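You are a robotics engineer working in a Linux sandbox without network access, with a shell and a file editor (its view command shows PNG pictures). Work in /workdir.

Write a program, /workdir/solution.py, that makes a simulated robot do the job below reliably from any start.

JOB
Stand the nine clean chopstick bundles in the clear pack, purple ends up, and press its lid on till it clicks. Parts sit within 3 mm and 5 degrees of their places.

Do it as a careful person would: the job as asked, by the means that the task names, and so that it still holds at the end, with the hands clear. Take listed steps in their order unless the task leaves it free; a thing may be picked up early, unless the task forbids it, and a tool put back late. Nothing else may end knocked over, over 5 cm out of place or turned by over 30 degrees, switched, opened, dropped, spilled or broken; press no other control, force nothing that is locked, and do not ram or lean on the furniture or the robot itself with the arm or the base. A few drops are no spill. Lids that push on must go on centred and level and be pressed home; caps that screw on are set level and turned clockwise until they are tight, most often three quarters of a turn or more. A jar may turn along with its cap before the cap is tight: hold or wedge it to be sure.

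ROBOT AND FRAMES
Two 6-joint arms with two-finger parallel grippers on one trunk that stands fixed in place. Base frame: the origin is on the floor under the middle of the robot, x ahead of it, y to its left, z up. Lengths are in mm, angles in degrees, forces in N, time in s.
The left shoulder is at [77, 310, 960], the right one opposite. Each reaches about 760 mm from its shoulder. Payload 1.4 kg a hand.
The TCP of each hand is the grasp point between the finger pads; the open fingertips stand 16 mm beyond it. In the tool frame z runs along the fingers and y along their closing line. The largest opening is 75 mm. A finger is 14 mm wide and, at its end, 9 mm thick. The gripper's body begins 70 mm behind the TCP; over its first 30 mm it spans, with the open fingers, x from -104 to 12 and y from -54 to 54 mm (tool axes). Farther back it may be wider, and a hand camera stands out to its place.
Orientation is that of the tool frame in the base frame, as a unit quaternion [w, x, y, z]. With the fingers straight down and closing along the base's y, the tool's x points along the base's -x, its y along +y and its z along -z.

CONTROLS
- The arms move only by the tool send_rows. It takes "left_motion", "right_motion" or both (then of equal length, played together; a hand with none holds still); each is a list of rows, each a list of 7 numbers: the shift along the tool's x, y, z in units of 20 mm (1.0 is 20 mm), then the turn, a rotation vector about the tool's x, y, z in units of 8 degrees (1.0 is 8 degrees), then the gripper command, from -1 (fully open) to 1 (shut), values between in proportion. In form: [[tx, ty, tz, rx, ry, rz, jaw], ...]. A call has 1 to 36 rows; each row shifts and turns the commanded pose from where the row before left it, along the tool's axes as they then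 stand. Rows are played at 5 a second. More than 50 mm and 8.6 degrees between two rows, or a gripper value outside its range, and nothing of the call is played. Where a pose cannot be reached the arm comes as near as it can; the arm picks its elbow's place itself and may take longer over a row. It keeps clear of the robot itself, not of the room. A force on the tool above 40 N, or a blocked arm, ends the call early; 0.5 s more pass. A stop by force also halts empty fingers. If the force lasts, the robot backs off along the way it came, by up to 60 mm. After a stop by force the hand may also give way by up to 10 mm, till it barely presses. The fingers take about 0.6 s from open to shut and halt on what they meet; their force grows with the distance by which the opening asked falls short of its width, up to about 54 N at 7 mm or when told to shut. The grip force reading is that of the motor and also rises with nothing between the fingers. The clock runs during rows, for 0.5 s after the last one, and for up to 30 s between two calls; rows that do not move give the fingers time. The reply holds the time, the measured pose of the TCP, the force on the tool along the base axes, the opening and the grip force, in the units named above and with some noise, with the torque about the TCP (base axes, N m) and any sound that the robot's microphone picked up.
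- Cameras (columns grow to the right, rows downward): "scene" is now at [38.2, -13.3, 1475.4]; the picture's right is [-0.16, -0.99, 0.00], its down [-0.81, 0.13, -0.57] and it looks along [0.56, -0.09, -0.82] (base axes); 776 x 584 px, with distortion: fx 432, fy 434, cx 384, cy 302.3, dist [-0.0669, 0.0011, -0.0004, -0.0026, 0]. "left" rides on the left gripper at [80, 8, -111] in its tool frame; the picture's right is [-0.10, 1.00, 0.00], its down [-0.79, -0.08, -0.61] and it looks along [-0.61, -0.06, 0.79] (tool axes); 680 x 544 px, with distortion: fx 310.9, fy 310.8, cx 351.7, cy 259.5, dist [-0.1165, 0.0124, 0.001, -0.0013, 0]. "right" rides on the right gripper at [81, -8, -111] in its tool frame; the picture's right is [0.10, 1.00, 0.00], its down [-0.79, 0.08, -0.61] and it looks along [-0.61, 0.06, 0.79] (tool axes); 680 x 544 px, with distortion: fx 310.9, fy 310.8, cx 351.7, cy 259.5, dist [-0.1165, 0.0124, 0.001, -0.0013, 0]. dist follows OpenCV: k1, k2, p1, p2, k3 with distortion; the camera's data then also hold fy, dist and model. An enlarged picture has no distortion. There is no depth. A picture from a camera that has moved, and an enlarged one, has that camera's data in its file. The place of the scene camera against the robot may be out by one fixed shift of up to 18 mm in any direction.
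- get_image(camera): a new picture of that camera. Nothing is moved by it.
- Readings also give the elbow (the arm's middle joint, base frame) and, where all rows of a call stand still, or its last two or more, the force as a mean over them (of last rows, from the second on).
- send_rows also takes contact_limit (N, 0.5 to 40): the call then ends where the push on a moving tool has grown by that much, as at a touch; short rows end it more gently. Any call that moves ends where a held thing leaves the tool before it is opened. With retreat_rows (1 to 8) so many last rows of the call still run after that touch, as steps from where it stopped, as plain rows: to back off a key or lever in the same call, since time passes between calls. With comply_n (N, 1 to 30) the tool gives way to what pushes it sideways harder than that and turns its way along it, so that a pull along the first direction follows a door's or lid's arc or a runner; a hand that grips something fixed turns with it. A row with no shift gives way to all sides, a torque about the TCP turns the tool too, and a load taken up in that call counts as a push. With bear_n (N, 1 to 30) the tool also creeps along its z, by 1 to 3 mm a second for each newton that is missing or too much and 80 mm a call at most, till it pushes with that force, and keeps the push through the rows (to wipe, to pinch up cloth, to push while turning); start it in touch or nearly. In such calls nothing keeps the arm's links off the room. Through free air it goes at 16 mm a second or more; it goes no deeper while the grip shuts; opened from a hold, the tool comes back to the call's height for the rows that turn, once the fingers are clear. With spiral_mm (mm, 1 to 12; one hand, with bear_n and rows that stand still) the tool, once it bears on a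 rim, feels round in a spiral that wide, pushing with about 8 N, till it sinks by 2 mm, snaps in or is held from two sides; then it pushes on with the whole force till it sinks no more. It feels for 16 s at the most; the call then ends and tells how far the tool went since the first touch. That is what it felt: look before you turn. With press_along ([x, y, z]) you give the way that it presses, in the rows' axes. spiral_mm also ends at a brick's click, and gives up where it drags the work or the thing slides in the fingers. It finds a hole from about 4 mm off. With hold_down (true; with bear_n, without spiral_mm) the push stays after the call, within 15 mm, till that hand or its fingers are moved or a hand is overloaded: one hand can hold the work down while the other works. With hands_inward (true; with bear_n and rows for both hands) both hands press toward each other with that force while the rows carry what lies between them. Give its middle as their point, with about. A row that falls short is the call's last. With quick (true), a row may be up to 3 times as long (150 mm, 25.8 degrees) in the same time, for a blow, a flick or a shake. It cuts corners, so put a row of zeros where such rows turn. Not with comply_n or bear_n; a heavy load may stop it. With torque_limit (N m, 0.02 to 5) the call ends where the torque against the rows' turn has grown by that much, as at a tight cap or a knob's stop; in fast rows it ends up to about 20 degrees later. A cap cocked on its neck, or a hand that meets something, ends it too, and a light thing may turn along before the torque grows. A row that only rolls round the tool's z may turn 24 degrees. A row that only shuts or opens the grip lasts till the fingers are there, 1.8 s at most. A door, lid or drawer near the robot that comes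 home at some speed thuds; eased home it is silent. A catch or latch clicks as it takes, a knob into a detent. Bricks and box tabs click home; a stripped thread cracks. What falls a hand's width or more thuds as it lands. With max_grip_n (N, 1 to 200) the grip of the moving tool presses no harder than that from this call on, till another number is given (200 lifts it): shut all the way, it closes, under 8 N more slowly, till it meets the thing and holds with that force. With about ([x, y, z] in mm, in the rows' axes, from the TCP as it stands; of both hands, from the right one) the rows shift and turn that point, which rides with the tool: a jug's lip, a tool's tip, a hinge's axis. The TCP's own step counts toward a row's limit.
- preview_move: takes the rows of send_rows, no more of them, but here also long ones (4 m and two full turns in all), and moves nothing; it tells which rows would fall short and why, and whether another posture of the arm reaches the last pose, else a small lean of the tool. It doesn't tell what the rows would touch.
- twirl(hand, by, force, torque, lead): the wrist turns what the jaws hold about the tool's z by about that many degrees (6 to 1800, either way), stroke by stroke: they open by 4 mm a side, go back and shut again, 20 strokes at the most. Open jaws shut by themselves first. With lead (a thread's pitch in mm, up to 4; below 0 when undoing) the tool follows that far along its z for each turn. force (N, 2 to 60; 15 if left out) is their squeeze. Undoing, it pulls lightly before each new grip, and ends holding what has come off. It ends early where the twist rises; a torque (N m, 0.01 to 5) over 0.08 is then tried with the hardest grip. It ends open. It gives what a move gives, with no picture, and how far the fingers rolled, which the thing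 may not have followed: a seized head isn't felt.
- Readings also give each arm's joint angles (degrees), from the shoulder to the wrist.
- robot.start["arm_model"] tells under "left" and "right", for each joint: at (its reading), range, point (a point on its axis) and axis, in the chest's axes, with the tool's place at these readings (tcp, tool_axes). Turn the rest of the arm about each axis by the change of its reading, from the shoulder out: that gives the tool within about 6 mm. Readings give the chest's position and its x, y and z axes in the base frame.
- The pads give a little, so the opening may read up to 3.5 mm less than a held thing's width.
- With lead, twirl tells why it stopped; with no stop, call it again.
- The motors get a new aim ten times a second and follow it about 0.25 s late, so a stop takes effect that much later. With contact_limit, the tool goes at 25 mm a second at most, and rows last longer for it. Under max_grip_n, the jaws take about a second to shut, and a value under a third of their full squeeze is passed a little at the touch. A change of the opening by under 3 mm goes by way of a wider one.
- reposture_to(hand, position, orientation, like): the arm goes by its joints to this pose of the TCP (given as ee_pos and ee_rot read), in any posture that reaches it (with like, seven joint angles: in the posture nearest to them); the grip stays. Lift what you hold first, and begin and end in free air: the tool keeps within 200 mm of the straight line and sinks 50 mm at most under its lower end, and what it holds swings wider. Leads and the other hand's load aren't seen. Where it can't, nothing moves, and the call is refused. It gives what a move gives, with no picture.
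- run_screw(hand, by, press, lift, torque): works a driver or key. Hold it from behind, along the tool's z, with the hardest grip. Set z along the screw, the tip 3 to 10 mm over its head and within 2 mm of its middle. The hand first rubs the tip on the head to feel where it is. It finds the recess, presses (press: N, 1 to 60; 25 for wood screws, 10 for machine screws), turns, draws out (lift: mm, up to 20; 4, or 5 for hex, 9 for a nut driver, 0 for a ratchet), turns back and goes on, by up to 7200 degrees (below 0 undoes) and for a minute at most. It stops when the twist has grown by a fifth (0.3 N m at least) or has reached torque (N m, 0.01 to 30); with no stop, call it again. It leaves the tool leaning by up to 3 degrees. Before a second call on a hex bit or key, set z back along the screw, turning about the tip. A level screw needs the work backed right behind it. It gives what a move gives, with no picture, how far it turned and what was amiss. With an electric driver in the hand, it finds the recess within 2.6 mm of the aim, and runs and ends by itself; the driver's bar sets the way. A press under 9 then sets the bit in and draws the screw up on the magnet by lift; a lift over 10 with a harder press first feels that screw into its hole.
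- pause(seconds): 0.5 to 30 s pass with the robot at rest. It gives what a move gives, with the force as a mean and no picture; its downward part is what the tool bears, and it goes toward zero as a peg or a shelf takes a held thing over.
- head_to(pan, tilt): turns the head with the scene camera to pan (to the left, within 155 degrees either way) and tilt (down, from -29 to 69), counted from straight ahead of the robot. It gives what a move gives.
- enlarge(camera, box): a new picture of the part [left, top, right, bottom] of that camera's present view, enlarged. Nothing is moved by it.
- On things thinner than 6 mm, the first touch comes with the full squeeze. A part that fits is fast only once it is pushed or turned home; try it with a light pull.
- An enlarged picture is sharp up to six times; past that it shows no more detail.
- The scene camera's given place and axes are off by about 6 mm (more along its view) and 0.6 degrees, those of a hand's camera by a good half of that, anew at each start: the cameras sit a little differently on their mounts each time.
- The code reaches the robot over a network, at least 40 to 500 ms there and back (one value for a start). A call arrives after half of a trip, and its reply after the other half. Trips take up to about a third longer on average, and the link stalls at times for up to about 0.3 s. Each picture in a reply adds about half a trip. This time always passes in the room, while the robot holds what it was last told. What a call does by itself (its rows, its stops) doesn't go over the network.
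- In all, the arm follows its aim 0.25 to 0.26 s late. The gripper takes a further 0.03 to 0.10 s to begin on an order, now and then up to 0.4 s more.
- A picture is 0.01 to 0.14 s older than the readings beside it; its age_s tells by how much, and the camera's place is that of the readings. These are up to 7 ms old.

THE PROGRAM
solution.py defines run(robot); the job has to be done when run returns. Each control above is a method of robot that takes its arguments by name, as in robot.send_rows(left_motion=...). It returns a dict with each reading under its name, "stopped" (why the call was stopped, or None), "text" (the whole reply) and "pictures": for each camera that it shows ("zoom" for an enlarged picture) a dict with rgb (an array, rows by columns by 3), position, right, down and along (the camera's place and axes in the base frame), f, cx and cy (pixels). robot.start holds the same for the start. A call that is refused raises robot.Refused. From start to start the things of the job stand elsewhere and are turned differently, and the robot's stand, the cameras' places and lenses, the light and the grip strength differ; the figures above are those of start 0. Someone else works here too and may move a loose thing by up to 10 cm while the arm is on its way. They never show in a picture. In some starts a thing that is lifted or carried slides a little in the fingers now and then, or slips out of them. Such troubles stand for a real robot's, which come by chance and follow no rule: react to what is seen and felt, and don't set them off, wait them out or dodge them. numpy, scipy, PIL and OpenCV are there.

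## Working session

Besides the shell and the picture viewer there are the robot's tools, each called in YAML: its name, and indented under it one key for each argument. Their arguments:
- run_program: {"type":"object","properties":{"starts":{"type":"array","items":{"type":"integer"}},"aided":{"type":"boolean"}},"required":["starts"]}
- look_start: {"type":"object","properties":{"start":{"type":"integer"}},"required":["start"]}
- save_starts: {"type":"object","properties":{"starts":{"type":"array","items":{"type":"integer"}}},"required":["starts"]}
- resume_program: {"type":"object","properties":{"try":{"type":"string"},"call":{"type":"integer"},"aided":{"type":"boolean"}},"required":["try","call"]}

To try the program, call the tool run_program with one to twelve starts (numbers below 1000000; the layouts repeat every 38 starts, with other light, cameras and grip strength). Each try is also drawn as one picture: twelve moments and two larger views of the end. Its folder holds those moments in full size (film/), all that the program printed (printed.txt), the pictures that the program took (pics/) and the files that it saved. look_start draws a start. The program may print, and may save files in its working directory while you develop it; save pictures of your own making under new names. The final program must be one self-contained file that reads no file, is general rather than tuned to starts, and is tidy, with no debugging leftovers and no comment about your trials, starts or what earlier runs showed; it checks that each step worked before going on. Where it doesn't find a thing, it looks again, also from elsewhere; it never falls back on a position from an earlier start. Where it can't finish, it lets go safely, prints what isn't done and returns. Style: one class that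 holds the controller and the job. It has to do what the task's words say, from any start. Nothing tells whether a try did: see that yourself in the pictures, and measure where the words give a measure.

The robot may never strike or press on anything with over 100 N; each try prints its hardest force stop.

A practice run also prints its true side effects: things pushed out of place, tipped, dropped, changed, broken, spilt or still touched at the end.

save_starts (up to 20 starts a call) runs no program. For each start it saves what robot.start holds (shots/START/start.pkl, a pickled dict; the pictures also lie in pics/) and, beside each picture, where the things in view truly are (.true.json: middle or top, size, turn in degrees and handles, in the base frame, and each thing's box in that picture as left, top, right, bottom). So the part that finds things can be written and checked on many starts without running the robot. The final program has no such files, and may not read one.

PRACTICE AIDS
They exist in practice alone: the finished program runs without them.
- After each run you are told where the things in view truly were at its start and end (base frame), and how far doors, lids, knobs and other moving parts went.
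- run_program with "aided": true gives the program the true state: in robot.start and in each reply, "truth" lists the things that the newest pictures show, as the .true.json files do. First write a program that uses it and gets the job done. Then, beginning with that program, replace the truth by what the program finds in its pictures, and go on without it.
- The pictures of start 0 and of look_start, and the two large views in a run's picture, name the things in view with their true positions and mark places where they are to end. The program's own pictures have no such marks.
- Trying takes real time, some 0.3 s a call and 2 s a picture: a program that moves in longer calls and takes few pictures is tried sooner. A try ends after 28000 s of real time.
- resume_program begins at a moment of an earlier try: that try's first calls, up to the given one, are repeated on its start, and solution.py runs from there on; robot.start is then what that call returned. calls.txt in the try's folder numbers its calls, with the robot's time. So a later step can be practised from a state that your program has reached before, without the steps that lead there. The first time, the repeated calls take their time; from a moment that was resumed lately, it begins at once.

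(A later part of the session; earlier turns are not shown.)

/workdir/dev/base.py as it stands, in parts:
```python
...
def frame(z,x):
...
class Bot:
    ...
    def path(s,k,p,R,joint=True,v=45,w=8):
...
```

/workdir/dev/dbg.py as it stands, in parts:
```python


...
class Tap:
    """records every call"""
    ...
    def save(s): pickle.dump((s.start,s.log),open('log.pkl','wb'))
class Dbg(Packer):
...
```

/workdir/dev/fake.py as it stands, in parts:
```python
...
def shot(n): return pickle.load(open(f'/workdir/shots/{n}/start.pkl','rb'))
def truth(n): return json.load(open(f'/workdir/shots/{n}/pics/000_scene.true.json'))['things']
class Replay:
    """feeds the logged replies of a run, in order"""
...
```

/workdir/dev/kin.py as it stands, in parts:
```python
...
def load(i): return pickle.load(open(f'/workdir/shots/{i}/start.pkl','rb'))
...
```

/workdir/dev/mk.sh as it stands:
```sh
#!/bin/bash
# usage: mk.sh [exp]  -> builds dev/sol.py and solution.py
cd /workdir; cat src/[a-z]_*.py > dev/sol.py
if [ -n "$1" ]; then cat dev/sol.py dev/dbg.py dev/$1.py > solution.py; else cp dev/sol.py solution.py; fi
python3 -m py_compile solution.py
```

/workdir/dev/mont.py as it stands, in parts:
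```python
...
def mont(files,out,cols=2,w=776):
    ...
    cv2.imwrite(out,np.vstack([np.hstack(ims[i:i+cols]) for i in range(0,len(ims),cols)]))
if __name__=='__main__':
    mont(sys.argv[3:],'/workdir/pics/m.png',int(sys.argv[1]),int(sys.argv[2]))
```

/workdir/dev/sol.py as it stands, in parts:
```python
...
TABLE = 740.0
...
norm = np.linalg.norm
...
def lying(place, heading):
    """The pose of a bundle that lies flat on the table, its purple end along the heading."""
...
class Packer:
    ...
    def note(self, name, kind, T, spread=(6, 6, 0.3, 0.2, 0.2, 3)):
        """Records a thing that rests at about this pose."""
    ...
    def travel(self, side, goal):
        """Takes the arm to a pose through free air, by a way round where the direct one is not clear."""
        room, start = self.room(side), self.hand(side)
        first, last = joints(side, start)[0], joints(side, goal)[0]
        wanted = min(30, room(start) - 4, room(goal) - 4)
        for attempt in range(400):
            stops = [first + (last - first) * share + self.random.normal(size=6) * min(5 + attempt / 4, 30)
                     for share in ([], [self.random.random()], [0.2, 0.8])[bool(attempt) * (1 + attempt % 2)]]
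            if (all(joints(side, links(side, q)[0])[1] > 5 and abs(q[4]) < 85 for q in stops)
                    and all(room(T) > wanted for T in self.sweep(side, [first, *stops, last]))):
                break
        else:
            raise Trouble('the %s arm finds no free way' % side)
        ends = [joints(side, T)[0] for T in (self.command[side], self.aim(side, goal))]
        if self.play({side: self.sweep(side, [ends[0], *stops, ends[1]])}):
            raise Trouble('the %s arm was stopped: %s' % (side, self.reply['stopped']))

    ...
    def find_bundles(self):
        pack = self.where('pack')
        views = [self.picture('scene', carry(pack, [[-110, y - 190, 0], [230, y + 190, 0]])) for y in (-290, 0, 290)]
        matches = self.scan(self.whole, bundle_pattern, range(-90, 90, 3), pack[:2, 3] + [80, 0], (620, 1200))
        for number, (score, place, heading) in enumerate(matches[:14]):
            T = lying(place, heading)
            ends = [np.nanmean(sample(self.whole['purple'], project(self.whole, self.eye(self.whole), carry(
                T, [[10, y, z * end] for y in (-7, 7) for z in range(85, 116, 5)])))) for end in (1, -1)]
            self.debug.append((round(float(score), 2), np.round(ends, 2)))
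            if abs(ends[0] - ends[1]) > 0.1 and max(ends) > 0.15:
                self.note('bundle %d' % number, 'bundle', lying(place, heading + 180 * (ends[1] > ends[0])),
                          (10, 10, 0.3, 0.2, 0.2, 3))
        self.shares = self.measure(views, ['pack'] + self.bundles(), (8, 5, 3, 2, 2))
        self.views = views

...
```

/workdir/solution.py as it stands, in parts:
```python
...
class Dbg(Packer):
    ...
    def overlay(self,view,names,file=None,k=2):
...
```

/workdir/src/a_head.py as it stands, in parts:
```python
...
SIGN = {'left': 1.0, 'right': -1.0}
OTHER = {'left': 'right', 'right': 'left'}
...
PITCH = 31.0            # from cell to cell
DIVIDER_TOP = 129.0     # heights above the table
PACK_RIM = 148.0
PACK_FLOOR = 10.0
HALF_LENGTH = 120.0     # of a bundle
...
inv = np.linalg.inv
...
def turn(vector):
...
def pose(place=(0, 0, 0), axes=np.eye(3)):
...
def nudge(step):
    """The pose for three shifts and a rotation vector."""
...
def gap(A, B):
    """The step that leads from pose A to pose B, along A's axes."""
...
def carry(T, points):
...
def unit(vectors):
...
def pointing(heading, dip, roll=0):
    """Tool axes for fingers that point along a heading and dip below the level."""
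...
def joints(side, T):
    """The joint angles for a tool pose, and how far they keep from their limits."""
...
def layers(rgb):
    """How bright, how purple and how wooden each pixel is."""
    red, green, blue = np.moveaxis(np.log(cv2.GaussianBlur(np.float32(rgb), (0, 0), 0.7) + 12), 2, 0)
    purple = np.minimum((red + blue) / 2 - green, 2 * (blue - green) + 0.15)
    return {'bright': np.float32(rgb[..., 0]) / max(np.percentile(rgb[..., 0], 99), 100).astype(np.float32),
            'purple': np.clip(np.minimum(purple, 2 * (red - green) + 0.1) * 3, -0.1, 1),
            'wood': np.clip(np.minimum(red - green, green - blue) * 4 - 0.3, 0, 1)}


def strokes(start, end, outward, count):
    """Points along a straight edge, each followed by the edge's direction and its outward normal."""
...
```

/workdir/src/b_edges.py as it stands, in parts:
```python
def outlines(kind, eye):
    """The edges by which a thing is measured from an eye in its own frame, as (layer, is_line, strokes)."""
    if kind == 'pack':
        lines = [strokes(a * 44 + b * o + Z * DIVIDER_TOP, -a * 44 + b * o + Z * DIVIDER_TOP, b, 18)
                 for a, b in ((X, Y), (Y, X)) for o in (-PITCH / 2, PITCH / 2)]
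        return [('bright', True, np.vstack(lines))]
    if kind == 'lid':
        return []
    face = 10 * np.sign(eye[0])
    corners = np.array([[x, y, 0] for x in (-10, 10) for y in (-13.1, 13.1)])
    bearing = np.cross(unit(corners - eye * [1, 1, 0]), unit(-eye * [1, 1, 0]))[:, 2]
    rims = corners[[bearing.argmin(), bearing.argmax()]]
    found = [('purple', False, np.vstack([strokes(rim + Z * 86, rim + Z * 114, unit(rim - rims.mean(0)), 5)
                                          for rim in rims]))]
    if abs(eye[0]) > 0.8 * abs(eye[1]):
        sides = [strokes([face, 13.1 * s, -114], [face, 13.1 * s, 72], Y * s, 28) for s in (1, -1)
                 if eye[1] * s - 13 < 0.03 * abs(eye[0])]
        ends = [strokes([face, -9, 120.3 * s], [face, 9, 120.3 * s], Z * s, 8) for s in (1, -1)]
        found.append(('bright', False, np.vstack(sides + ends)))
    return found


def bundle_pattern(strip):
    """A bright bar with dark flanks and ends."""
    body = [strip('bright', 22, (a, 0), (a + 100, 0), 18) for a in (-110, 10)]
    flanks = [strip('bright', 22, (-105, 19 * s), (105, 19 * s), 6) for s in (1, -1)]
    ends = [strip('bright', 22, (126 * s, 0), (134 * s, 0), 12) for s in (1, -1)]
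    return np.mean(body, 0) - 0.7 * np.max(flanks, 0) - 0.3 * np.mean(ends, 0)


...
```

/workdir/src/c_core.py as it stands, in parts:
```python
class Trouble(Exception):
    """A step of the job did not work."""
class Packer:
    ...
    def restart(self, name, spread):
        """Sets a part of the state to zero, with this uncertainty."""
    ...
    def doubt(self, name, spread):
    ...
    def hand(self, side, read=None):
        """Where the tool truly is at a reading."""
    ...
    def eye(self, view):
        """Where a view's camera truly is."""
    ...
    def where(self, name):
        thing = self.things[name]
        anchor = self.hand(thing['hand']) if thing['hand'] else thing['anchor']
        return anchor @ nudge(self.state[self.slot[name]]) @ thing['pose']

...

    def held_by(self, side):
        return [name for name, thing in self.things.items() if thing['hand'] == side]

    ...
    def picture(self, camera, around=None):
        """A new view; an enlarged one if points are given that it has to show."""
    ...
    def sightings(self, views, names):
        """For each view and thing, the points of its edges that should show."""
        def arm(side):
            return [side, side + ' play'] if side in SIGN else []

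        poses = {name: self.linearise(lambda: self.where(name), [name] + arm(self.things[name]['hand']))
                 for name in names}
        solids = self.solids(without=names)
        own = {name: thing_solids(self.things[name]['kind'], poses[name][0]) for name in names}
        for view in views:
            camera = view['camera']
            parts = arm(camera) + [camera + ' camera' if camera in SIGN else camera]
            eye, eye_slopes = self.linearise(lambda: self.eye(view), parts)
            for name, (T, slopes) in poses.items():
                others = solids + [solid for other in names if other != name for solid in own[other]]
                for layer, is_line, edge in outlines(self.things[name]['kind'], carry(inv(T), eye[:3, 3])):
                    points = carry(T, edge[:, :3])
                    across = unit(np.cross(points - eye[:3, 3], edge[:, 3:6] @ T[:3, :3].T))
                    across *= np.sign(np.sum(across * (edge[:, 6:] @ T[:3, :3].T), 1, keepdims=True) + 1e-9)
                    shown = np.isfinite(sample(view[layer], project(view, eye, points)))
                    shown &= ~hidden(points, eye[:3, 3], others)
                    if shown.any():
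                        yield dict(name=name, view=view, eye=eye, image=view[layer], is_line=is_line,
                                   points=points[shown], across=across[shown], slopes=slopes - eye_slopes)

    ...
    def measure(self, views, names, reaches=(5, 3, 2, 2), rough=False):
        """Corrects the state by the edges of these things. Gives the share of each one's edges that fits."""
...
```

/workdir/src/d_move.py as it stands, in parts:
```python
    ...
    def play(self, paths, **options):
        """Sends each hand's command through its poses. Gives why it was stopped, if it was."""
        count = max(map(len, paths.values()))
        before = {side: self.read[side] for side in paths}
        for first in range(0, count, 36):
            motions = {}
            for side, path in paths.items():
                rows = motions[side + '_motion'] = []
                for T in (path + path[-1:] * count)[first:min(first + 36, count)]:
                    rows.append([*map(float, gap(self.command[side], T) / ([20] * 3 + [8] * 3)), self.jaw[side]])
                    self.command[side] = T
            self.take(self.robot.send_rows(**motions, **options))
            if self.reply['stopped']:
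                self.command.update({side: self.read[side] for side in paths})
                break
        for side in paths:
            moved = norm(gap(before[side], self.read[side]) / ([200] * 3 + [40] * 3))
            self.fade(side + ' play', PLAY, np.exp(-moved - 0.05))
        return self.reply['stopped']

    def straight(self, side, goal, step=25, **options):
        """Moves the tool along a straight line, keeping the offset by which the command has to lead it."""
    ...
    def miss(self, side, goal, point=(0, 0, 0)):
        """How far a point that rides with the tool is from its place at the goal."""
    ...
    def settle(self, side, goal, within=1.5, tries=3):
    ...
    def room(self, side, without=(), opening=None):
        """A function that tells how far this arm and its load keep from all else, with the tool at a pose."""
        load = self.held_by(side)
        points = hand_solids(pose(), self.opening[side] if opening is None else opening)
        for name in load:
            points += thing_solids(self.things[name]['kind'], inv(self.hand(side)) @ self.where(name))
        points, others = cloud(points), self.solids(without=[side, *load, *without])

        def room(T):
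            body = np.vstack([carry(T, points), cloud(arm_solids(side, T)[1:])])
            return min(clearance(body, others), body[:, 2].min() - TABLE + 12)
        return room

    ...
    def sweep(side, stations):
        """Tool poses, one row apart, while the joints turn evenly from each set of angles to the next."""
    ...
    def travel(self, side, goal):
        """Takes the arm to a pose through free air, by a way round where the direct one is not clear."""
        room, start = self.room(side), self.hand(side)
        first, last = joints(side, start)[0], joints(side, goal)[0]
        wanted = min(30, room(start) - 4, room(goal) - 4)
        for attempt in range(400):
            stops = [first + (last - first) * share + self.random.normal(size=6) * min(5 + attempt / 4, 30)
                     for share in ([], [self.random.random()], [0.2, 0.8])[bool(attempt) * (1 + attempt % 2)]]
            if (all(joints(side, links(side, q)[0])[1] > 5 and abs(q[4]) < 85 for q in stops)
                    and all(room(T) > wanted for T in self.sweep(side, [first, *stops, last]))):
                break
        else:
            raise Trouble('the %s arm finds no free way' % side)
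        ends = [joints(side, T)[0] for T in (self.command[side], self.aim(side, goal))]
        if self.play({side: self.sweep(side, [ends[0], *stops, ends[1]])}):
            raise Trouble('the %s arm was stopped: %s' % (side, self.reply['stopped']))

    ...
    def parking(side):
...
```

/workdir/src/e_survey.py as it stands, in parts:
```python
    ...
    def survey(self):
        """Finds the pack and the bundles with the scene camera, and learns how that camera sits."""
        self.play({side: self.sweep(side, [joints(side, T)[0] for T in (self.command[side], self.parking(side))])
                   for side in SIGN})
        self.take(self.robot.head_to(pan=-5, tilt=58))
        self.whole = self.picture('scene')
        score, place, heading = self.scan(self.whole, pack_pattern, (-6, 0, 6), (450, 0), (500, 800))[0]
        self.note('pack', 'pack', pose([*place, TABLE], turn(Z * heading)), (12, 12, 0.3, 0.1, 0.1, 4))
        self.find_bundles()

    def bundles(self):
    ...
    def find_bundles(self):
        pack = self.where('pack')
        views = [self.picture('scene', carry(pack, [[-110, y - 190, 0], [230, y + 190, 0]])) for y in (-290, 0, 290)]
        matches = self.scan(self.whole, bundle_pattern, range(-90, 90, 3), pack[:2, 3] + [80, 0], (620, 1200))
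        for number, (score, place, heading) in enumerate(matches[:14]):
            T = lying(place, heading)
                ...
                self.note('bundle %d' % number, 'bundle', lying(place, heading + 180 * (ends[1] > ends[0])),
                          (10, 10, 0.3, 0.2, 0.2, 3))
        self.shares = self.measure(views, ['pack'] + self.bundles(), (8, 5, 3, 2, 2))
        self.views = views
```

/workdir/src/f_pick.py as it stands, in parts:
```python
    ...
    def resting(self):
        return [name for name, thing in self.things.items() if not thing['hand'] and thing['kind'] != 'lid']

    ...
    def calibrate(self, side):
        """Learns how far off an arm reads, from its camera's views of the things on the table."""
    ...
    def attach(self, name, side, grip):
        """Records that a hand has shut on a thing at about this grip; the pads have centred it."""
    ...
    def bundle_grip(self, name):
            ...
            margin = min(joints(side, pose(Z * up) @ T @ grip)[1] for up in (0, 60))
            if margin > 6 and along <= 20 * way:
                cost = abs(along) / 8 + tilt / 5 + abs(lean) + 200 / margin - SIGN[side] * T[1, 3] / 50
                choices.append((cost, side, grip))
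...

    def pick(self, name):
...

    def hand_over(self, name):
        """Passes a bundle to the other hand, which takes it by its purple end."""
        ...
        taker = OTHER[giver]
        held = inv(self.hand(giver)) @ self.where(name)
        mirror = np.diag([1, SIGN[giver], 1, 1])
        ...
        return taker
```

View /workdir/pics/m.png

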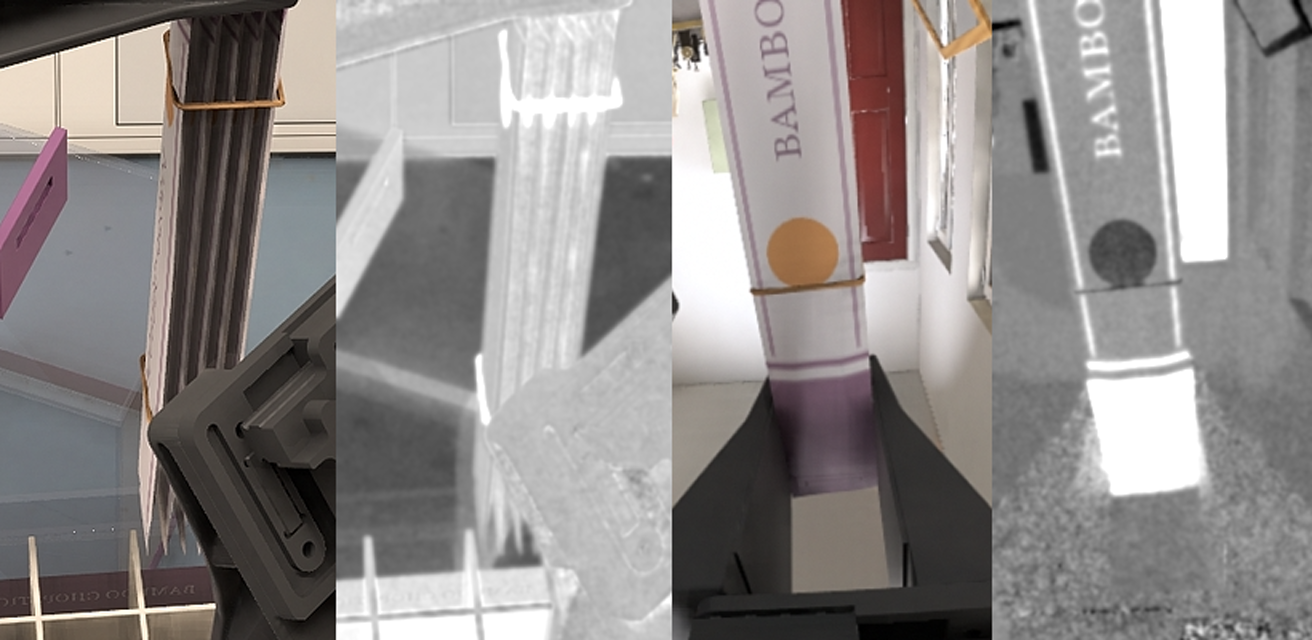

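```bash
cd /workdir/src && python3 - <<'E'
s=open('a_head.py').read()
s=s.replace('''    """How bright, how purple and how wooden each pixel is."""''','''    """How bright, how purple, how warm and how wooden each pixel is."""''')
s=s.replace("""            'wood':""","""            'warm': np.clip((red - blue) * 2.5, -0.6, 0.5),
            'wood':""")
open('a_head.py','w').write(s)
s=open('b_edges.py').read()
a=s.index("def outlines"); b=s.index("def bundle_pattern")
s=s[:a]+'''def outlines(kind, eye, held):
    """The edges by which a thing is measured from an eye in its own frame, as (layer, is_line, strokes)."""
    if kind == 'pack':
        lines = [strokes(a * 44 + b * o + Z * DIVIDER_TOP, -a * 44 + b * o + Z * DIVIDER_TOP, b, 18)
                 for a, b in ((X, Y), (Y, X)) for o in (-PITCH / 2, PITCH / 2)]
        return [('bright', True, np.vstack(lines))]
    if kind == 'lid':
        return []
    corners = np.array([[x, y, 0] for x, y in itertools.product((-1, 1), (-1, 1))])
    corners = np.vstack([corners * [10, 13.1, 0], corners * [12.3, 8, 0]])
    bearing = np.cross(unit(corners - eye * [1, 1, 0]), unit(-eye * [1, 1, 0]))[:, 2]
    rims = corners[[bearing.argmin(), bearing.argmax()]]

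    def silhouette(first, last, count):
        return [strokes(rim + Z * first, rim + Z * last, unit(rim - rims.mean(0)), count) for rim in rims]

    def end(way, face):
        return strokes([face, -9, 120.3 * way], [face, 9, 120.3 * way], Z * way, 8)

    face, facing = 10 * np.sign(eye[0]), abs(eye[0]) > 0.8 * abs(eye[1])
    if held:
        top = [end(1, face if eye[2] < HALF_LENGTH else -face)] if facing else []
        found = [('purple', False, np.vstack(silhouette(84, 112, 10) + top))]
        return found + [('warm', False, np.vstack(silhouette(-108, 10, 24)))] * int(eye[2] > 300)
    sides = [strokes([face, 13.1 * s, -114], [face, 13.1 * s, 72], Y * s, 28) for s in (1, -1)
             if eye[1] * s - 13 < 0.03 * abs(eye[0])]
    found = [('purple', False, np.vstack(silhouette(86, 114, 5)))]
    return found + [('bright', False, np.vstack(sides + [end(1, face), end(-1, face)]))] * int(facing)


'''+s[b:]
open('b_edges.py','w').write(s)
s=open('c_core.py').read()
s=s.replace("""                for layer, is_line, edge in outlines(self.things[name]['kind'], carry(inv(T), eye[:3, 3])):
""","""                thing = self.things[name]
                for layer, is_line, edge in outlines(thing['kind'], carry(inv(T), eye[:3, 3]), thing['hand']):
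""")
open('c_core.py','w').write(s)
s=open('d_move.py').read()
s=s.replace("""            if self.reply['stopped']:
                self.command""","""            trouble = self.reply['stopped'] or ('out of reach' in self.reply['text'] and 'out of reach')
            if trouble:
                self.command""").replace("        return self.reply['stopped']\n","        return trouble\n")
s=s.replace("""        if self.play({side: self.sweep(side, [ends[0], *stops, ends[1]])}):
            raise Trouble('the %s arm was stopped: %s' % (side, self.reply['stopped']))""","""        trouble = self.play({side: self.sweep(side, [ends[0], *stops, ends[1]])})
        if trouble:
            raise Trouble('the %s arm was stopped: %s' % (side, trouble))""")
open('d_move.py','w').write(s)
s=open('e_survey.py').read()
s=s.replace("(12, 12, 0.3, 0.1, 0.1, 4)","(30, 30, 0.3, 0.1, 0.1, 4)").replace("(10, 10, 0.3, 0.2, 0.2, 3)","(30, 30, 0.3, 0.2, 0.2, 3)")
open('e_survey.py','w').write(s)
s=open('f_pick.py').read()
a=s.index("    def hand_over")
s=s[:a]+'''    def meeting(self, giver, held, grip):
        """A pose high over the table at which one hand can take a bundle from the other."""
        pack = self.where('pack')[:3, 3]

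        def ease(step):
            T = nudge(step)
            tools = {giver: T @ inv(held), OTHER[giver]: T @ grip}
            margins = [joints(side, tool @ pose(Z * back))[1] for side, tool in tools.items() for back in (0, -55)]
            points = np.vstack([carry(T, [Z * 120, Z * -120])]
                               + [carry(tool, [[-100, 0, -85], [85, 0, -111], [-44, 0, -170]]) for tool in tools.values()])
            return min(*margins, 25, (points[:, 2].min() - 1030) / 2, (step[0] - pack[0] + 110) / 3) - abs(step[1]) / 50

        places = self.random.uniform([360, -60, 1080], [480, 60, 1220], (2500, 3))
        turns = Rotation.random(2500, random_state=self.random).as_rotvec(degrees=True)
        results = []
        for step in sorted(np.c_[places, turns], key=ease)[-4:]:
            best = ease(step)
            for change in self.random.normal(size=(200, 6)) * [8, 8, 8, 4, 4, 4]:
                value = ease(step + change)
                if value > best:
                    best, step = value, step + change
            results.append((best, step))
        best, step = max(results, key=lambda result: result[0])
        self.debug.append(('meet', round(best), step.round()))
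        return nudge(step)

    def find_in_hand(self, name, views):
        """Measures how a held thing sits in the fingers."""
        self.doubt(name, [2, 0, 2, 0, 2, 0])
        self.shares = self.measure(views, [name], (8, 5, 3, 2))

    def hand_over(self, name):
        """Passes a bundle to the other hand. The hand that fills the pack takes it by its purple end."""
        giver = self.things[name]['hand']
        taker = OTHER[giver]
        held = inv(self.hand(giver)) @ self.where(name)
        face = np.sign(held[2, 0]) * -1
        if taker == self.filler:
            grip = pose(Z * 102, np.c_[-Z, Y * face, X * face] @ turn(Y * self.tilt))
        else:
            way = -np.sign(held[0, 2])
            grip = pose(Z * 40, np.c_[Z * way, -Y * way * face, X * face])
        self.travel(giver, self.meeting(giver, held, grip) @ inv(held))
        self.jaw[taker] = -0.6
        self.travel(taker, self.where(name) @ grip @ pose(Z * -55))
        self.find_in_hand(name, [self.picture(taker), self.picture('scene', carry(self.where(name), [[0, 0, 100]]))])
        goal = self.where(name) @ grip
        self.straight(taker, goal, 12)
        self.settle(taker, goal)
        self.debug.append(gap(goal, self.hand(taker)))
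        self.grip(taker, 0)
        self.grip(giver, 55)
        self.attach(name, taker, grip)
        self.straight(giver, self.hand(giver) @ pose(Z * -55))
        self.travel(giver, self.parking(giver))

'''
s=s.replace("""                cost = abs(along) / 8""","""                cost = abs(along + 30 * (side == self.filler)) / 8""").replace("and along <= 20 * way:","and along <= (-20 if side == self.filler else 20):")
open('f_pick.py','w').write(s)
E
cat > g_fill.py <<'E'
    # ------------------------------------------------------------------ filling the pack

    def choose_filler(self):
        """Chooses the hand that best reaches over the pack from its side, and how far its fingers dip."""
        def margin(choice):
            side, tilt = choice
            places = itertools.product((-PITCH, PITCH), (-PITCH * SIGN[side], 95 * SIGN[side]), (265, 390))
            return min(joints(side, self.where('pack') @ pose(place, pointing(-90 * SIGN[side], tilt)))[1]
                       for place in places) + tilt

        self.filler, self.tilt = max(itertools.product(SIGN, (2, 5, 8)), key=margin)

    def stand(self, name, cell):
        """Stands the bundle that the filling hand holds in a cell."""
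        side, pack = self.filler, self.where('pack')
        facing = 90 * np.sign(self.held(name)[2, 0]) * SIGN[side]

        def tool(place, height):
            return self.where('pack') @ pose([*place, height + HALF_LENGTH], turn(Z * facing)) @ inv(self.held(name))

        def foot():
            return carry(self.held(name), Z * -HALF_LENGTH)

        def shift(place, height):
            goal = tool(place, height)
            self.straight(side, pose(self.miss(side, goal, foot())) @ self.hand(side), 6)
            self.debug.append(-self.miss(side, goal, foot()))

        beside = cell[0] - 6, 92 * SIGN[side]
        self.travel(side, tool(beside, PACK_RIM + 22))
        self.settle(side, tool(beside, PACK_RIM + 22), 1, 1)
        zoom = self.picture('scene', np.vstack([carry(self.where(name), [Z * -130, Z * 20]), carry(pack, [[-50, -50, 120], [-50, 50, 120]])]))
        before = self.where(name)
        self.find_in_hand(name, [self.picture(side), zoom])
        self.debug.append(('seen', gap(before, self.where(name)), self.shares))
        self.straight(side, tool((cell[0] - 5, cell[1] + 5 * SIGN[side]), PACK_RIM + 18), 12)
        self.settle(side, tool((cell[0] - 2, cell[1] + 2 * SIGN[side]), PACK_RIM + 14), 0.7, 1)
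        for height in (PACK_RIM + 9, PACK_RIM + 4, PACK_RIM - 3, DIVIDER_TOP + 9, DIVIDER_TOP + 3):
            shift(cell, height)
        self.picture('scene', carry(pack, [[-50, -50, 120], [50, 50, 160]]))
        for height in (DIVIDER_TOP - 4, DIVIDER_TOP - 12):
            shift(cell, height)
        if self.debug[-1][2] > 4:
            self.picture('scene', carry(pack, [[-50, -50, 120], [50, 50, 160]]))
            raise Trouble('stuck')
        self.straight(side, tool(cell, 44), 8)
        self.debug.append(('deep', -self.miss(side, tool(cell, 44), foot())))
        self.grip(side, 45)
        self.things[name].update(hand=None, anchor=pack @ pose([*cell, PACK_FLOOR + HALF_LENGTH]), pose=pose(axes=turn(Z * facing)), kind='standing')
        self.restart(name, [1] * 6)
        self.straight(side, pose(Z * 40) @ self.hand(side) @ pose(Z * -30))
        self.travel(side, self.parking(side))

E
python3 - <<'E'
s=open('c_core.py').read()
s=s.replace("""    def held_by(self""","""    def held(self, name):
        \"\"\"The pose of a held thing in its tool's frame.\"\"\"
        return nudge(self.state[self.slot[name]]) @ self.things[name]['pose']

    def held_by(self""")
open('c_core.py','w').write(s)
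s=open('f_pick.py').read()
s=s.replace("held = inv(self.hand(giver)) @ self.where(name)","held = self.held(name)").replace("thing['kind'] != 'lid']","thing['kind'] in ('pack', 'bundle')]")
open('f_pick.py','w').write(s)
s=open('d_move.py').read()
s=s.replace("inv(self.hand(side)) @ self.where(name))","self.held(name))")
open('d_move.py','w').write(s)
E
cat > /workdir/dev/exp_b.py <<'E'
def run(robot):
    t=Tap(robot); P=Dbg(t)
    try:
        P.survey(); P.choose_filler(); print(P.filler,P.tilt)
        for side in SIGN:
            P.calibrate(side); P.travel(side,P.parking(side))
        pack=P.where('pack'); s=SIGN[P.filler]
        names=[min(P.bundles(),key=lambda n:abs(P.where(n)[1,3]-pack[1,3]-y)) for y in(-115,-230,115)]
        for name,cell in zip(names,[(31,-31*s),(31,0),(31,31*s)]):
            P.debug.clear()
            try:
                P.pick(name)
                P.hand_over(name)
                if P.things[name]['hand']!=P.filler: P.hand_over(name)
                P.stand(name,cell)
            finally: print(*P.debug,sep='')
    except Trouble as e: print('TROUBLE',e)
    finally: t.save()
E
cd /workdir && dev/mk.sh exp_b
```

```text
(no output)
```

run_program:
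  starts: [0]

```text
start 0: the program ran to its end; ended at 80 s after 36 calls; force stops 0; side effects: bundle is still touched; picture: runs/010_start0/film.png
truly, at the start (base frame, mm): chopstick bundle middle [479.0, 67.0, 752.0], turned -88.0 degrees; chopstick bundle middle [498.0, 123.0, 752.0], turned -91.0 degrees; chopstick bundle middle [476.0, 175.0, 752.0], turned -93.0 degrees; chopstick bundle middle [483.0, 236.0, 752.0], turned -91.0 degrees; chopstick bundle middle [465.0, 284.0, 752.0], turned -91.0 degrees; chopstick bundle middle [514.0, -170.0, 752.0], turned -86.0 degrees; chopstick bundle middle [497.0, -280.0, 752.0], turned -89.0 degrees; chopstick bundle middle [460.0, -338.0, 752.0], turned -91.0 degrees; chopstick bundle middle [549.0, -400.0, 752.0], turned -94.0 degrees; clear lid middle [590.0, -42.0, 822.0], turned -27.0 degrees; yellow chopstick rest middle [370.0, -505.0, 748.0], turned 5.0 degrees; scrap tray middle [385.0, 545.0, 752.0], turned -90.0 degrees; blue chopstick rest middle [370.0, -575.0, 748.0], turned -6.0 degrees; thumb nut middle [510.0, 425.0, 747.0], turned -90.0 degrees; thumb nut middle [510.0, 475.0, 747.0], turned -90.0 degrees; element cover middle [470.0, 600.0, 747.0], turned -90.0 degrees
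truly, at the end (base frame, mm): chopstick bundle middle [479.0, 67.0, 752.0], turned -88.0 degrees; chopstick bundle middle [498.0, 123.0, 752.0], turned -91.0 degrees; chopstick bundle middle [476.0, 175.0, 752.0], turned -93.0 degrees; chopstick bundle middle [483.0, 236.0, 752.0], turned -91.0 degrees; chopstick bundle middle [465.0, 284.0, 752.0], turned -91.0 degrees; chopstick bundle middle [342.0, -117.0, 948.0], turned 162.0 degrees; chopstick bundle middle [497.0, -280.0, 752.0], turned -89.0 degrees; chopstick bundle middle [460.0, -338.0, 752.0], turned -91.0 degrees; chopstick bundle middle [549.0, -400.0, 752.0], turned -94.0 degrees; clear lid middle [590.0, -42.0, 822.0], turned -27.0 degrees; clear pack middle [435.0, -50.0, 818.0], turned -90.0 degrees; spoilt bundle middle [483.0, -224.0, 752.0], turned -89.0 degrees; yellow chopstick rest middle [370.0, -505.0, 748.0], turned 5.0 degrees; blue chopstick rest middle [370.0, -575.0, 748.0], turned -6.0 degrees; green chopstick middle [550.0, -489.0, 758.0], turned 0.0 degrees; red chopstick middle [550.0, -517.0, 758.0], turned 0.0 degrees
left 8
[-1.2  0.7 -2.6 -0.  -0.6  0.1]('meet', 12, array([ 410.,   31., 1189.,  -49.,   31.,  -67.]))[-0.   1.9  1.  -0.3 -0.1 -0.2]
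TROUBLE the left arm was stopped: out of reach
```

```bash
cd /workdir/dev && cat > calls.py <<'E'
from fake import *
from sol import *
import sys
st,log=pickle.load(open(f'../runs/{sys.argv[1]}/log.pkl','rb'))
a,b=int(sys.argv[2]),int(sys.argv[3]) if len(sys.argv)>3 else None
for i,(n,k,r) in list(enumerate(log,1))[a:b]:
    if n in('get_image','enlarge'): print(i,n,k); continue
    sides=[s for s in SIGN if s+'_motion' in k] or list(SIGN); o=[]
    for s in sides:
        T=pose(r[s+'_ee_pos'],Rotation.from_quat(np.roll(r[s+'_ee_rot'],-1)).as_matrix())
        o+=[s[0],len(k.get(s+'_motion',[])),np.round(T[:3,3],1).tolist(),'q',joints(s,T)[0].round().astype(int).tolist(),'w',r[s+'_gripper_width'],'F',r[s+'_wrist_force']]
    x={a:b for a,b in k.items() if 'motion' not in a}
    ex=[l for l in r['text'].split('\n') if not l.startswith(('left_','right_','chest','head','time','left joints','right joints'))]
    print(i,'%.0fs'%r['time'],*o,x or '',*ex)
E
python3 calls.py 010_start0 -6
python3 - <<'E'
from fake import *
from sol import *
st,log=pickle.load(open('../runs/010_start0/log.pkl','rb'))
r=log[-2][2]; T=pose(r['left_ee_pos'],Rotation.from_quat(np.roll(r['left_ee_rot'],-1)).as_matrix())
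for row in log[-1][1]['left_motion']:
    T=T@nudge(np.array(row[:6])*([20]*3+[8]*3)); q,m=joints('left',T); print(T[:3,3].round(),q.round(),round(m))
E
```

```text
31 64s l 1 [495.4, 54.1, 1240.9] q [-10, 23, 64, 6, -67, -54] w 60.0 F [0.6, -0.3, -0.1] 
32 66s l 3 [494.4, 53.8, 1241.5] q [-10, 23, 64, 6, -67, -55] w 24.9 F [-0.3, 0.5, 0.7] 
33 67s r 3 [432.4, 21.5, 1182.5] q [21, 23, 93, -51, 68, 82] w 54.7 F [0.4, -0.2, 0.3] 
34 68s r 3 [431.3, -32.2, 1187.6] q [14, 23, 97, -69, 73, 94] w 54.7 F [0.4, 0.5, 0.7] 
35 74s r 22 [248.1, -479.4, 1024.5] q [-43, -7, 101, 71, 1, -9] w 54.7 F [0.0, -0.2, -0.1] 
36 80s l 34 [374.8, -19.7, 949.1] q [-37, 43, 55, 88, -9, -109] w 24.9 F [0.7, -0.6, 0.4]  left hand out of reach, approached as far as the arm can: row 21 (row 21: joint 4 at its end (1 is at the shoulder); short by 11.0 mm and 6.0 degrees)
[ 490.   32. 1220.] [-13.  24.  66.   9. -64. -56.] 24
[ 484.   10. 1197.] [-16.  24.  68.  12. -62. -57.] 26
[ 474.  -11. 1173.] [-19.  25.  70.  15. -59. -58.] 29
[ 462.  -30. 1148.] [-22.  25.  72.  18. -56. -59.] 32
[ 447.  -48. 1123.] [-24.  26.  74.  21. -54. -60.] 34
[ 430.  -64. 1097.] [-27.  26.  76.  24. -51. -62.] 37
[ 410.  -78. 1071.] [-30.  27.  78.  27. -48. -63.] 40
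[ 412.  -80. 1062.] [-31.  28.  76.  32. -45. -66.] 43
[ 412.  -80. 1053.] [-31.  29.  74.  36. -42. -69.] 46
[ 412.  -80. 1043.] [-32.  30.  73.  41. -40. -73.] 45
[ 411.  -79. 1033.] [-32.  32.  71.  45. -37. -76.] 42
[ 410.  -77. 1023.] [-33.  33.  69.  50. -34. -80.] 38
[ 408.  -74. 1013.] [-33.  34.  66.  55. -31. -83.] 33
[ 405.  -70. 1003.] [-34.  36.  64.  60. -28. -87.] 28
[402. -65. 993.] [-34.  37.  62.  64. -25. -90.] 24
[398. -59. 984.] [-35.  38.  60.  69. -22. -94.] 19
[393. -51. 975.] [-35.  40.  58.  75. -19. -98.] 13
[387. -42. 967.] [ -36.   41.   56.   80.  -16. -102.] 8
[382. -32. 961.] [ -36.   42.   54.   85.  -12. -106.] 3
[375. -21. 955.] [ -37.   44.   52.   90.   -9. -109.] -2
[369.  -8. 951.] [ -37.   45.   49.   96.   -6. -113.] -8
[362.   5. 949.] [ -38.   47.   47.  101.   -2. -118.] -13
[356.  20. 948.] [ -39.   48.   45.  107.    1. -122.] -19
[350.  35. 950.] [ -39.   50.   42.  112.    4. -126.] -24
[344.  50. 953.] [ -40.   51.   40.  118.    8. -130.] -30
[339.  66. 959.] [ -40.   53.   37.  124.   12. -135.] -36
[336.  82. 967.] [ -41.   55.   35.  130.   15. -139.] -42
[333.  97. 978.] [ -42.   56.   32.  136.   19. -144.] -48
[333. 111. 990.] [ -42.   58.   30.  143.   23. -149.] -55
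[ 334.  124. 1005.] [ -43.   60.   27.  149.   27. -153.] -61
[ 337.  135. 1021.] [ -44.   61.   24.  156.   31. -158.] -68
[ 342.  144. 1039.] [ -45.   63.   22.  162.   36. -163.] -74
[ 349.  150. 1057.] [ -45.   64.   20.  169.   40. -169.] -81
[ 359.  153. 1075.] [ -46.   65.   20.  175.   44. -174.] -87
```

```bash
cd /workdir && sed -i 's/facing = 90 \* np.sign/facing = -90 * np.sign/' src/g_fill.py && python3 - <<'E'
s=open('src/d_move.py').read()
s=s.replace("""        first, last = joints(side, start)[0], joints(side, goal)[0]
""","""        first, (last, margin) = joints(side, start)[0], joints(side, goal)
        if margin < 0:
            raise Trouble('the %s arm does not reach' % side)
""")
open('src/d_move.py','w').write(s)
E
cat > dev/kinsim.py <<'E'
from fake import *
from sol import *
def layout(n):
    T=truth(n); B=[t for t in T if t['name']=='chopstick bundle']; L=[t for t in T if t['name']=='clear lid'][0]
    py=round((B[4]['centre'][1]-340)/50)*50
    px={0:435,2:435,3:485,4:435,6:385,7:485,9:485,10:435,11:435,13:485,15:435,16:335,17:485,18:435,21:485,22:435,24:435,26:485,29:485,30:435,32:485,33:485}.get(n) or [t for t in T if t['name']=='clear pack'][0]['centre'][0]
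    return (px,py),[(b['centre'][:2],b['yaw']+90+180*near) for b,near in zip(B,[1,1,0,1,0,0,1,0,1])],(L['centre'][:2],L['yaw'])
class Kin:
    class Refused(Exception): pass
    def __init__(s,n):
        s.start=shot(n); s.T={k:pose(s.start[k+'_ee_pos'],Rotation.from_quat(np.roll(s.start[k+'_ee_rot'],-1)).as_matrix()) for k in SIGN}; s.w={k:75 for k in SIGN}; s.rows=0; s.calls=0; s.low=99; s.thing=25
    def reply(s):
        r={'stopped':None,'text':''}
        for k in SIGN: r[k+'_ee_pos']=s.T[k][:3,3]; r[k+'_ee_rot']=np.roll(Rotation.from_matrix(s.T[k][:3,:3]).as_quat(),1); r[k+'_gripper_width']=s.w[k]; r[k+'_wrist_force']=[0,0,0]
        return r
    def head_to(s,**k): return s.reply()
    def send_rows(s,**a):
        s.calls+=1
        for k in SIGN:
            for row in a.get(k+'_motion',[]):
                v=np.array(row[:6])*([20]*3+[8]*3); assert norm(v[:3])<50 and norm(v[3:])<8.6,v
                s.T[k]=s.T[k]@nudge(v); s.w[k]=max((1-row[6])*37.5,s.thing); s.rows+=1; s.low=min(s.low,joints(k,s.T[k])[1])
        return s.reply()
class KP(Packer):
    debug=[]
    def picture(s,*a,**k): return None
    def measure(s,views,names,*a,**k): return {n:1. for n in names}
    def hand(s,side,read=None): return s.read[side] if read is None else read
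    def load(s,n):
        p,B,L=layout(n); s.note('pack','pack',pose([*p,TABLE]))
        for i,(c,h) in enumerate(B): s.note('bundle %d'%i,'bundle',lying(c,h))
        s.note('spoilt','spoilt',lying(np.add(p,[48,-174]),0)); s.note('lid','lid',pose([*L[0],TABLE],turn(Z*L[1])))
        s.play({side: s.sweep(side, [joints(side, T)[0] for T in (s.command[side], s.parking(side))]) for side in SIGN})
if __name__=='__main__':
    import sys
    for n in map(int,sys.argv[1:]):
        R=Kin(n); P=KP(R); P.load(n); P.choose_filler(); s=SIGN[P.filler]; t=time.time(); P.debug.clear(); hands=''
        try:
            for side in SIGN: P.calibrate(side); P.travel(side,P.parking(side))
            for name,cell in zip(sorted(P.bundles(),key=lambda b:-abs(P.where(b)[1,3]-P.where('pack')[1,3])),itertools.product((31,0,-31),(-31*s,0,31*s))):
                hands+=P.pick(name)[0]; P.hand_over(name)
                if P.things[name]['hand']!=P.filler: P.hand_over(name)
                P.stand(name,cell)
        except Trouble as e: print('TROUBLE',name,e)
        print(n,layout(n)[0],P.filler,P.tilt,hands,'low',round(R.low),'rows',R.rows,R.calls,'%.0fs'%(time.time()-t),[d[1] for d in P.debug if isinstance(d,tuple) and d[0]=='meet'])
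E
dev/mk.sh exp_b; cd dev; export OMP_NUM_THREADS=1; (python3 kinsim.py 0 9 33 & python3 kinsim.py 27 21 37; wait)
```

```text
TROUBLE bundle 0 no hand reaches the bundle
27 (335.0, -50) left 8 rllrrllr low 4 rows 1716 251 62s [25, 12, 25, 19, 25, 25, 23, 13, 21, 16, 25, 11]
TROUBLE bundle 3 no hand reaches the bundle
21 (485, -100) left 5 rl low 7 rows 476 68 10s [25, 12, 20]
TROUBLE bundle 5 no hand reaches the bundle
37 (385.0, 50) right 8 rllrlrll low 4 rows 1690 244 41s [16, 25, 17, 25, 14, 25, 24, 23, 25, 25, 25]
0 (435, -50) left 8 rlrlrllrl low 7 rows 1955 285 66s [25, 12, 23, 15, 21, 25, 25, 14, 22, 25, 25, 16, 25, 22]
TROUBLE bundle 5 no hand reaches the bundle
9 (485, 50) right 8 rlrlrlll low 7 rows 1621 244 37s [25, 22, 14, 19, 21, 25, 25, 21, 13, 25, 25]
TROUBLE bundle 0 no hand reaches the bundle
33 (485, -150) left 2 rllrlrl low 4 rows 1513 224 34s [25, 19, 18, 25, 18, 16, 24, 18, 25, 25, 17]
```

run_program:
  starts: [0]

```text
start 0: the program ran to its end; ended at 237 s after 142 calls; force stops 0; side effects: bundle is still touched; picture: runs/011_start0/film.png
truly, at the start (base frame, mm): chopstick bundle middle [479.0, 67.0, 752.0], turned -88.0 degrees; chopstick bundle middle [498.0, 123.0, 752.0], turned -91.0 degrees; chopstick bundle middle [476.0, 175.0, 752.0], turned -93.0 degrees; chopstick bundle middle [483.0, 236.0, 752.0], turned -91.0 degrees; chopstick bundle middle [465.0, 284.0, 752.0], turned -91.0 degrees; chopstick bundle middle [514.0, -170.0, 752.0], turned -86.0 degrees; chopstick bundle middle [497.0, -280.0, 752.0], turned -89.0 degrees; chopstick bundle middle [460.0, -338.0, 752.0], turned -91.0 degrees; chopstick bundle middle [549.0, -400.0, 752.0], turned -94.0 degrees; clear lid middle [590.0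, -42.0, 822.0], turned -27.0 degrees; yellow chopstick rest middle [370.0, -505.0, 748.0], turned 5.0 degrees; scrap tray middle [385.0, 545.0, 752.0], turned -90.0 degrees; blue chopstick rest middle [370.0, -575.0, 748.0], turned -6.0 degrees; thumb nut middle [510.0, 425.0, 747.0], turned -90.0 degrees; thumb nut middle [510.0, 475.0, 747.0], turned -90.0 degrees; element cover middle [470.0, 600.0, 747.0], turned -90.0 degrees
truly, at the end (base frame, mm): chopstick bundle middle [463.0, -23.0, 990.0], turned -1.0 degrees; chopstick bundle middle [498.0, 123.0, 752.0], turned -91.0 degrees; chopstick bundle middle [476.0, 175.0, 752.0], turned -93.0 degrees; chopstick bundle middle [483.0, 236.0, 752.0], turned -91.0 degrees; chopstick bundle middle [465.0, 284.0, 752.0], turned -91.0 degrees; chopstick bundle middle [464.0, -82.0, 872.0], turned -1.0 degrees; chopstick bundle middle [465.0, -53.0, 872.0], turned 180.0 degrees; chopstick bundle middle [460.0, -338.0, 752.0], turned -91.0 degrees; chopstick bundle middle [549.0, -400.0, 752.0], turned -94.0 degrees; clear lid middle [594.0, -47.0, 822.0], turned -27.0 degrees; clear pack middle [435.0, -51.0, 818.0], turned -90.0 degrees; yellow chopstick rest middle [370.0, -505.0, 748.0], turned 5.0 degrees; blue chopstick rest middle [370.0, -575.0, 748.0], turned -6.0 degrees; spoilt bundle middle [483.0, -224.0, 752.0], turned -89.0 degrees; green chopstick middle [550.0, -489.0, 758.0], turned 0.0 degrees; red chopstick middle [550.0, -517.0, 758.0], turned 0.0 degrees
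left 8
[ 0.1 -0.4  0.2  0.  -0.   0.1]('meet', 13, array([ 424.,    1., 1182.,  -45.,   30.,  -73.]))[ 0.6  0.5  0.7 -0.2 -0.1 -0.1]('seen', array([-1.1,  2.8, -0.8,  0.4,  0.1,  0.3]), {'bundle 1': np.float64(0.9090909090909091)})[ 3.9 -3.4  7.3][ -3.3   0.9 -13.3][ 1.9 -1.3  5.1][-1.3  0.7 -2.1][ 0.8 -0.4  3.4][ 2.8 -1.6  1.3][ 2.3 -1.5 -2.4]('deep', array([ 3.3,  0.3, 11.6]))
[ 1.1 -0.1  1.2  0.2  0.  -0.1]('meet', 25, array([ 414.,    0., 1252.,   62.,  -84.,  -56.]))[-0.1  0.1  0.9 -0.   0.1 -0.1]('seen', array([-1.9,  0.9, -1.3,  0.1,  1.2,  0.2]), {'bundle 4': np.float64(0.34375)})[ 4.5 -1.4  4.6][-1.1 -0.4 -9. ][-1.  -0.3 -2.1][ 1.9 -1.9  6.1][-1.3  0.3 -2.2][0.5 0.  3.1][0.8 0.  1.6]('deep', array([ 2.1, -1.3,  1.6]))
[14.2  8.9 -5.1 -1.9  3.8  1.3]('meet', 25, array([ 423.,   -6., 1193.,  -43.,  -52.,   67.]))[ 0.5  0.4  0.4 -0.1 -0.   0. ]('meet', 25, array([ 403.,   16., 1151.,  -37.,  -48.,   73.]))[-1.3  1.9  0.1 -0.3 -0.1  0.4]('seen', array([ 0.4,  0.1, -1.1,  0.1,  0.4, -0. ]), {'bundle 3': np.float64(0.42424242424242425)})[0.1 0.5 1.5][ 3.8 -1.5  5. ][-2.   0.7 -9. ][-1.7  0.8 -2.3][-1.4  0.6  3.9][ 3.5 -1.9  7.9][ 1.9 -5.9 15.1]
TROUBLE stuck
```

```bash
cd /workdir/dev && cat > r3.py <<'E'
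import sys; sys.path.insert(0,'..')
from fake import *
import solution as S, os, io, contextlib
from solution import *
from mont import mont
os.chdir('/tmp')
R=Replay(sys.argv[1]+'/'); S.Tap.save=lambda s:0
p0=S.Dbg.play; out=[]; ims=[]
lo,hi=int(sys.argv[2]),int(sys.argv[3])
def play(s,paths,**k):
    c0=dict(s.command); r=p0(s,paths,**k)
    if lo<=s.robot.n<=hi:
        for side in paths:
            qc=joints(side,s.command[side])[0]; qr=joints(side,s.read[side])[0]
            out.append('%d %s n%d cmd step %s  read-cmd %s  dq cmd %s  q-qc %s F %s'%(s.robot.n,side[0],len(paths[side]),s.command[side][:3,3]-c0[side][:3,3],s.read[side][:3,3]-s.command[side][:3,3],qc-joints(side,c0[side])[0],qr-qc,s.reply[side+'_wrist_force']))
    return r
m0=S.Dbg.measure
def measure(s,views,names,*a,**k):
    r=m0(s,views,names,*a,**k)
    if len(names)==1: ims.append([s.overlay(v,names) for v in views])
    return r
S.Dbg.play=play; S.Dbg.measure=measure
with contextlib.redirect_stdout(io.StringIO()): S.run(R)
print('\n'.join(out))
mont([i for k in sys.argv[4].split(',') for i in ims[int(k)]],'/workdir/pics/m.png',4,480)
E
python3 r3.py 011_start0 36 53 0,1,2,3
```

```text
36 r n3 cmd step [0. 0. 0.]  read-cmd [ 4.6 -1.2 -7.4]  dq cmd [0. 0. 0. 0. 0. 0.]  q-qc [-0.3  0.7  0.1  1.  -0.   0.2] F [0.4, -0.2, -1.0]
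37 r n3 cmd step [ -0.9 -55.   -5.8]  read-cmd [1.7 0.3 1.9]  dq cmd [ -7.3   0.5   4.7 -18.6   5.9  14.1]  q-qc [ 0.  -0.2 -0.5  1.7 -0.2 -1.2] F [1.0, 0.4, 1.1]
38 r n21 cmd step [-191.8 -419.2 -147.3]  read-cmd [ 2.2  1.4 -2.7]  dq cmd [-52.6 -28.   -1.8 142.6 -72.4 -99.8]  q-qc [ 0.2  0.4  0.3 -0.3  0.4  0.5] F [-0.2, 0.5, -1.0]
39 l n8 cmd step [ -40.2   25.3 -114.2]  read-cmd [ 3.  -0.1 -5.5]  dq cmd [  0.1 -14.6  31.   12.4  -5.1  77.9]  q-qc [ 0.   0.5  0.4 -0.8  0.5 -0.9] F [2.2, 0.6, -0.1]
40 l n1 cmd step [-3.1  0.2  5.5]  read-cmd [ 3.5 -0.4 -7.1]  dq cmd [-0.  -0.5 -0.4  0.8 -0.5  0.9]  q-qc [-0.   0.5  0.6 -1.   0.8 -1. ] F [-0.9, -0.9, 0.4]
43 l n10 cmd step [  -1.6 -118.    -0.9]  read-cmd [-2.3  2.6 -1.8]  dq cmd [-14.4   8.2  -7.1 -15.7  12.6 -15.9]  q-qc [ 0.1 -0.7  1.   0.4 -0.1  0.4] F [-0.8, 1.0, 0.4]
44 l n1 cmd step [  8.7  -5.  -11. ]  read-cmd [-1.4  2.5 -1.6]  dq cmd [-0.1  2.1 -0.7 -1.4  0.7 -0.9]  q-qc [ 0.2 -0.2 -0.   1.5 -0.2  0.7] F [-2.0, 1.5, 0.2]
45 l n2 cmd step [ 1.7 -2.8 -5.2]  read-cmd [-1.2  1.8  5.7]  dq cmd [-0.2  0.6  0.3 -1.   0.2 -0.1]  q-qc [ 0.1 -0.5 -0.3  0.6 -0.2  0.4] F [0.0, -0.4, 0.1]
46 l n3 cmd step [ -4.    3.5 -12.3]  read-cmd [ 0.9 -0.5 -7.6]  dq cmd [ 0.1 -1.4  4.9 -3.4 -0.1  0.1]  q-qc [ 0.   0.8 -0.4  1.  -0.1  0.5] F [1.7, -0.2, 0.5]
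47 l n2 cmd step [ 3.4 -1.   6.3]  read-cmd [-0.4  0.2 -2.5]  dq cmd [ 0.1  0.9 -2.8  1.9 -0.1  0.1]  q-qc [-0.  -0.   0.4 -0.  -0.   0.3] F [-0.5, 0.1, -0.4]
48 l n3 cmd step [ -2.    1.3 -12.1]  read-cmd [ 0.7 -0.2 -4.6]  dq cmd [ 0.  -0.6  3.7 -3.  -0.   0. ]  q-qc [-0.   0.5 -0.2  0.6  0.1  0.2] F [1.6, -0.1, 0.9]
49 l n1 cmd step [ 1.2 -0.7 -3.9]  read-cmd [-0.3 -0.3 -1.3]  dq cmd [-0.   0.4  0.3 -0.7  0.  -0. ]  q-qc [-0.1  0.2 -0.4  0.9  0.   0.4] F [0.4, 0.6, 0.6]
51 l n2 cmd step [ -0.8   0.5 -10.4]  read-cmd [ 1.  -0.3 -0. ]  dq cmd [ 0.  -0.1  2.5 -2.4 -0.   0. ]  q-qc [ 0.   0.2 -0.3 -0.1 -0.1  0.2] F [0.9, 0.0, 0.0]
52 l n2 cmd step [-2.8  1.7 -9.3]  read-cmd [ 3.  -2.1 -2.4]  dq cmd [ 0.  -0.6  3.  -2.4 -0.   0. ]  q-qc [-0.1  0.9 -0.7 -0.2  0.1  0.2] F [1.4, -0.2, 0.4]
53 l n9 cmd step [ -0.9   0.5 -70.6]  read-cmd [ 1.8 -0.8  9.1]  dq cmd [ -0.    3.6  10.6 -13.6   0.1   0. ]  q-qc [-0.1 -0.7 -0.8  0.6  0.4  0.8] F [0.5, 0.2, 0.5]
```

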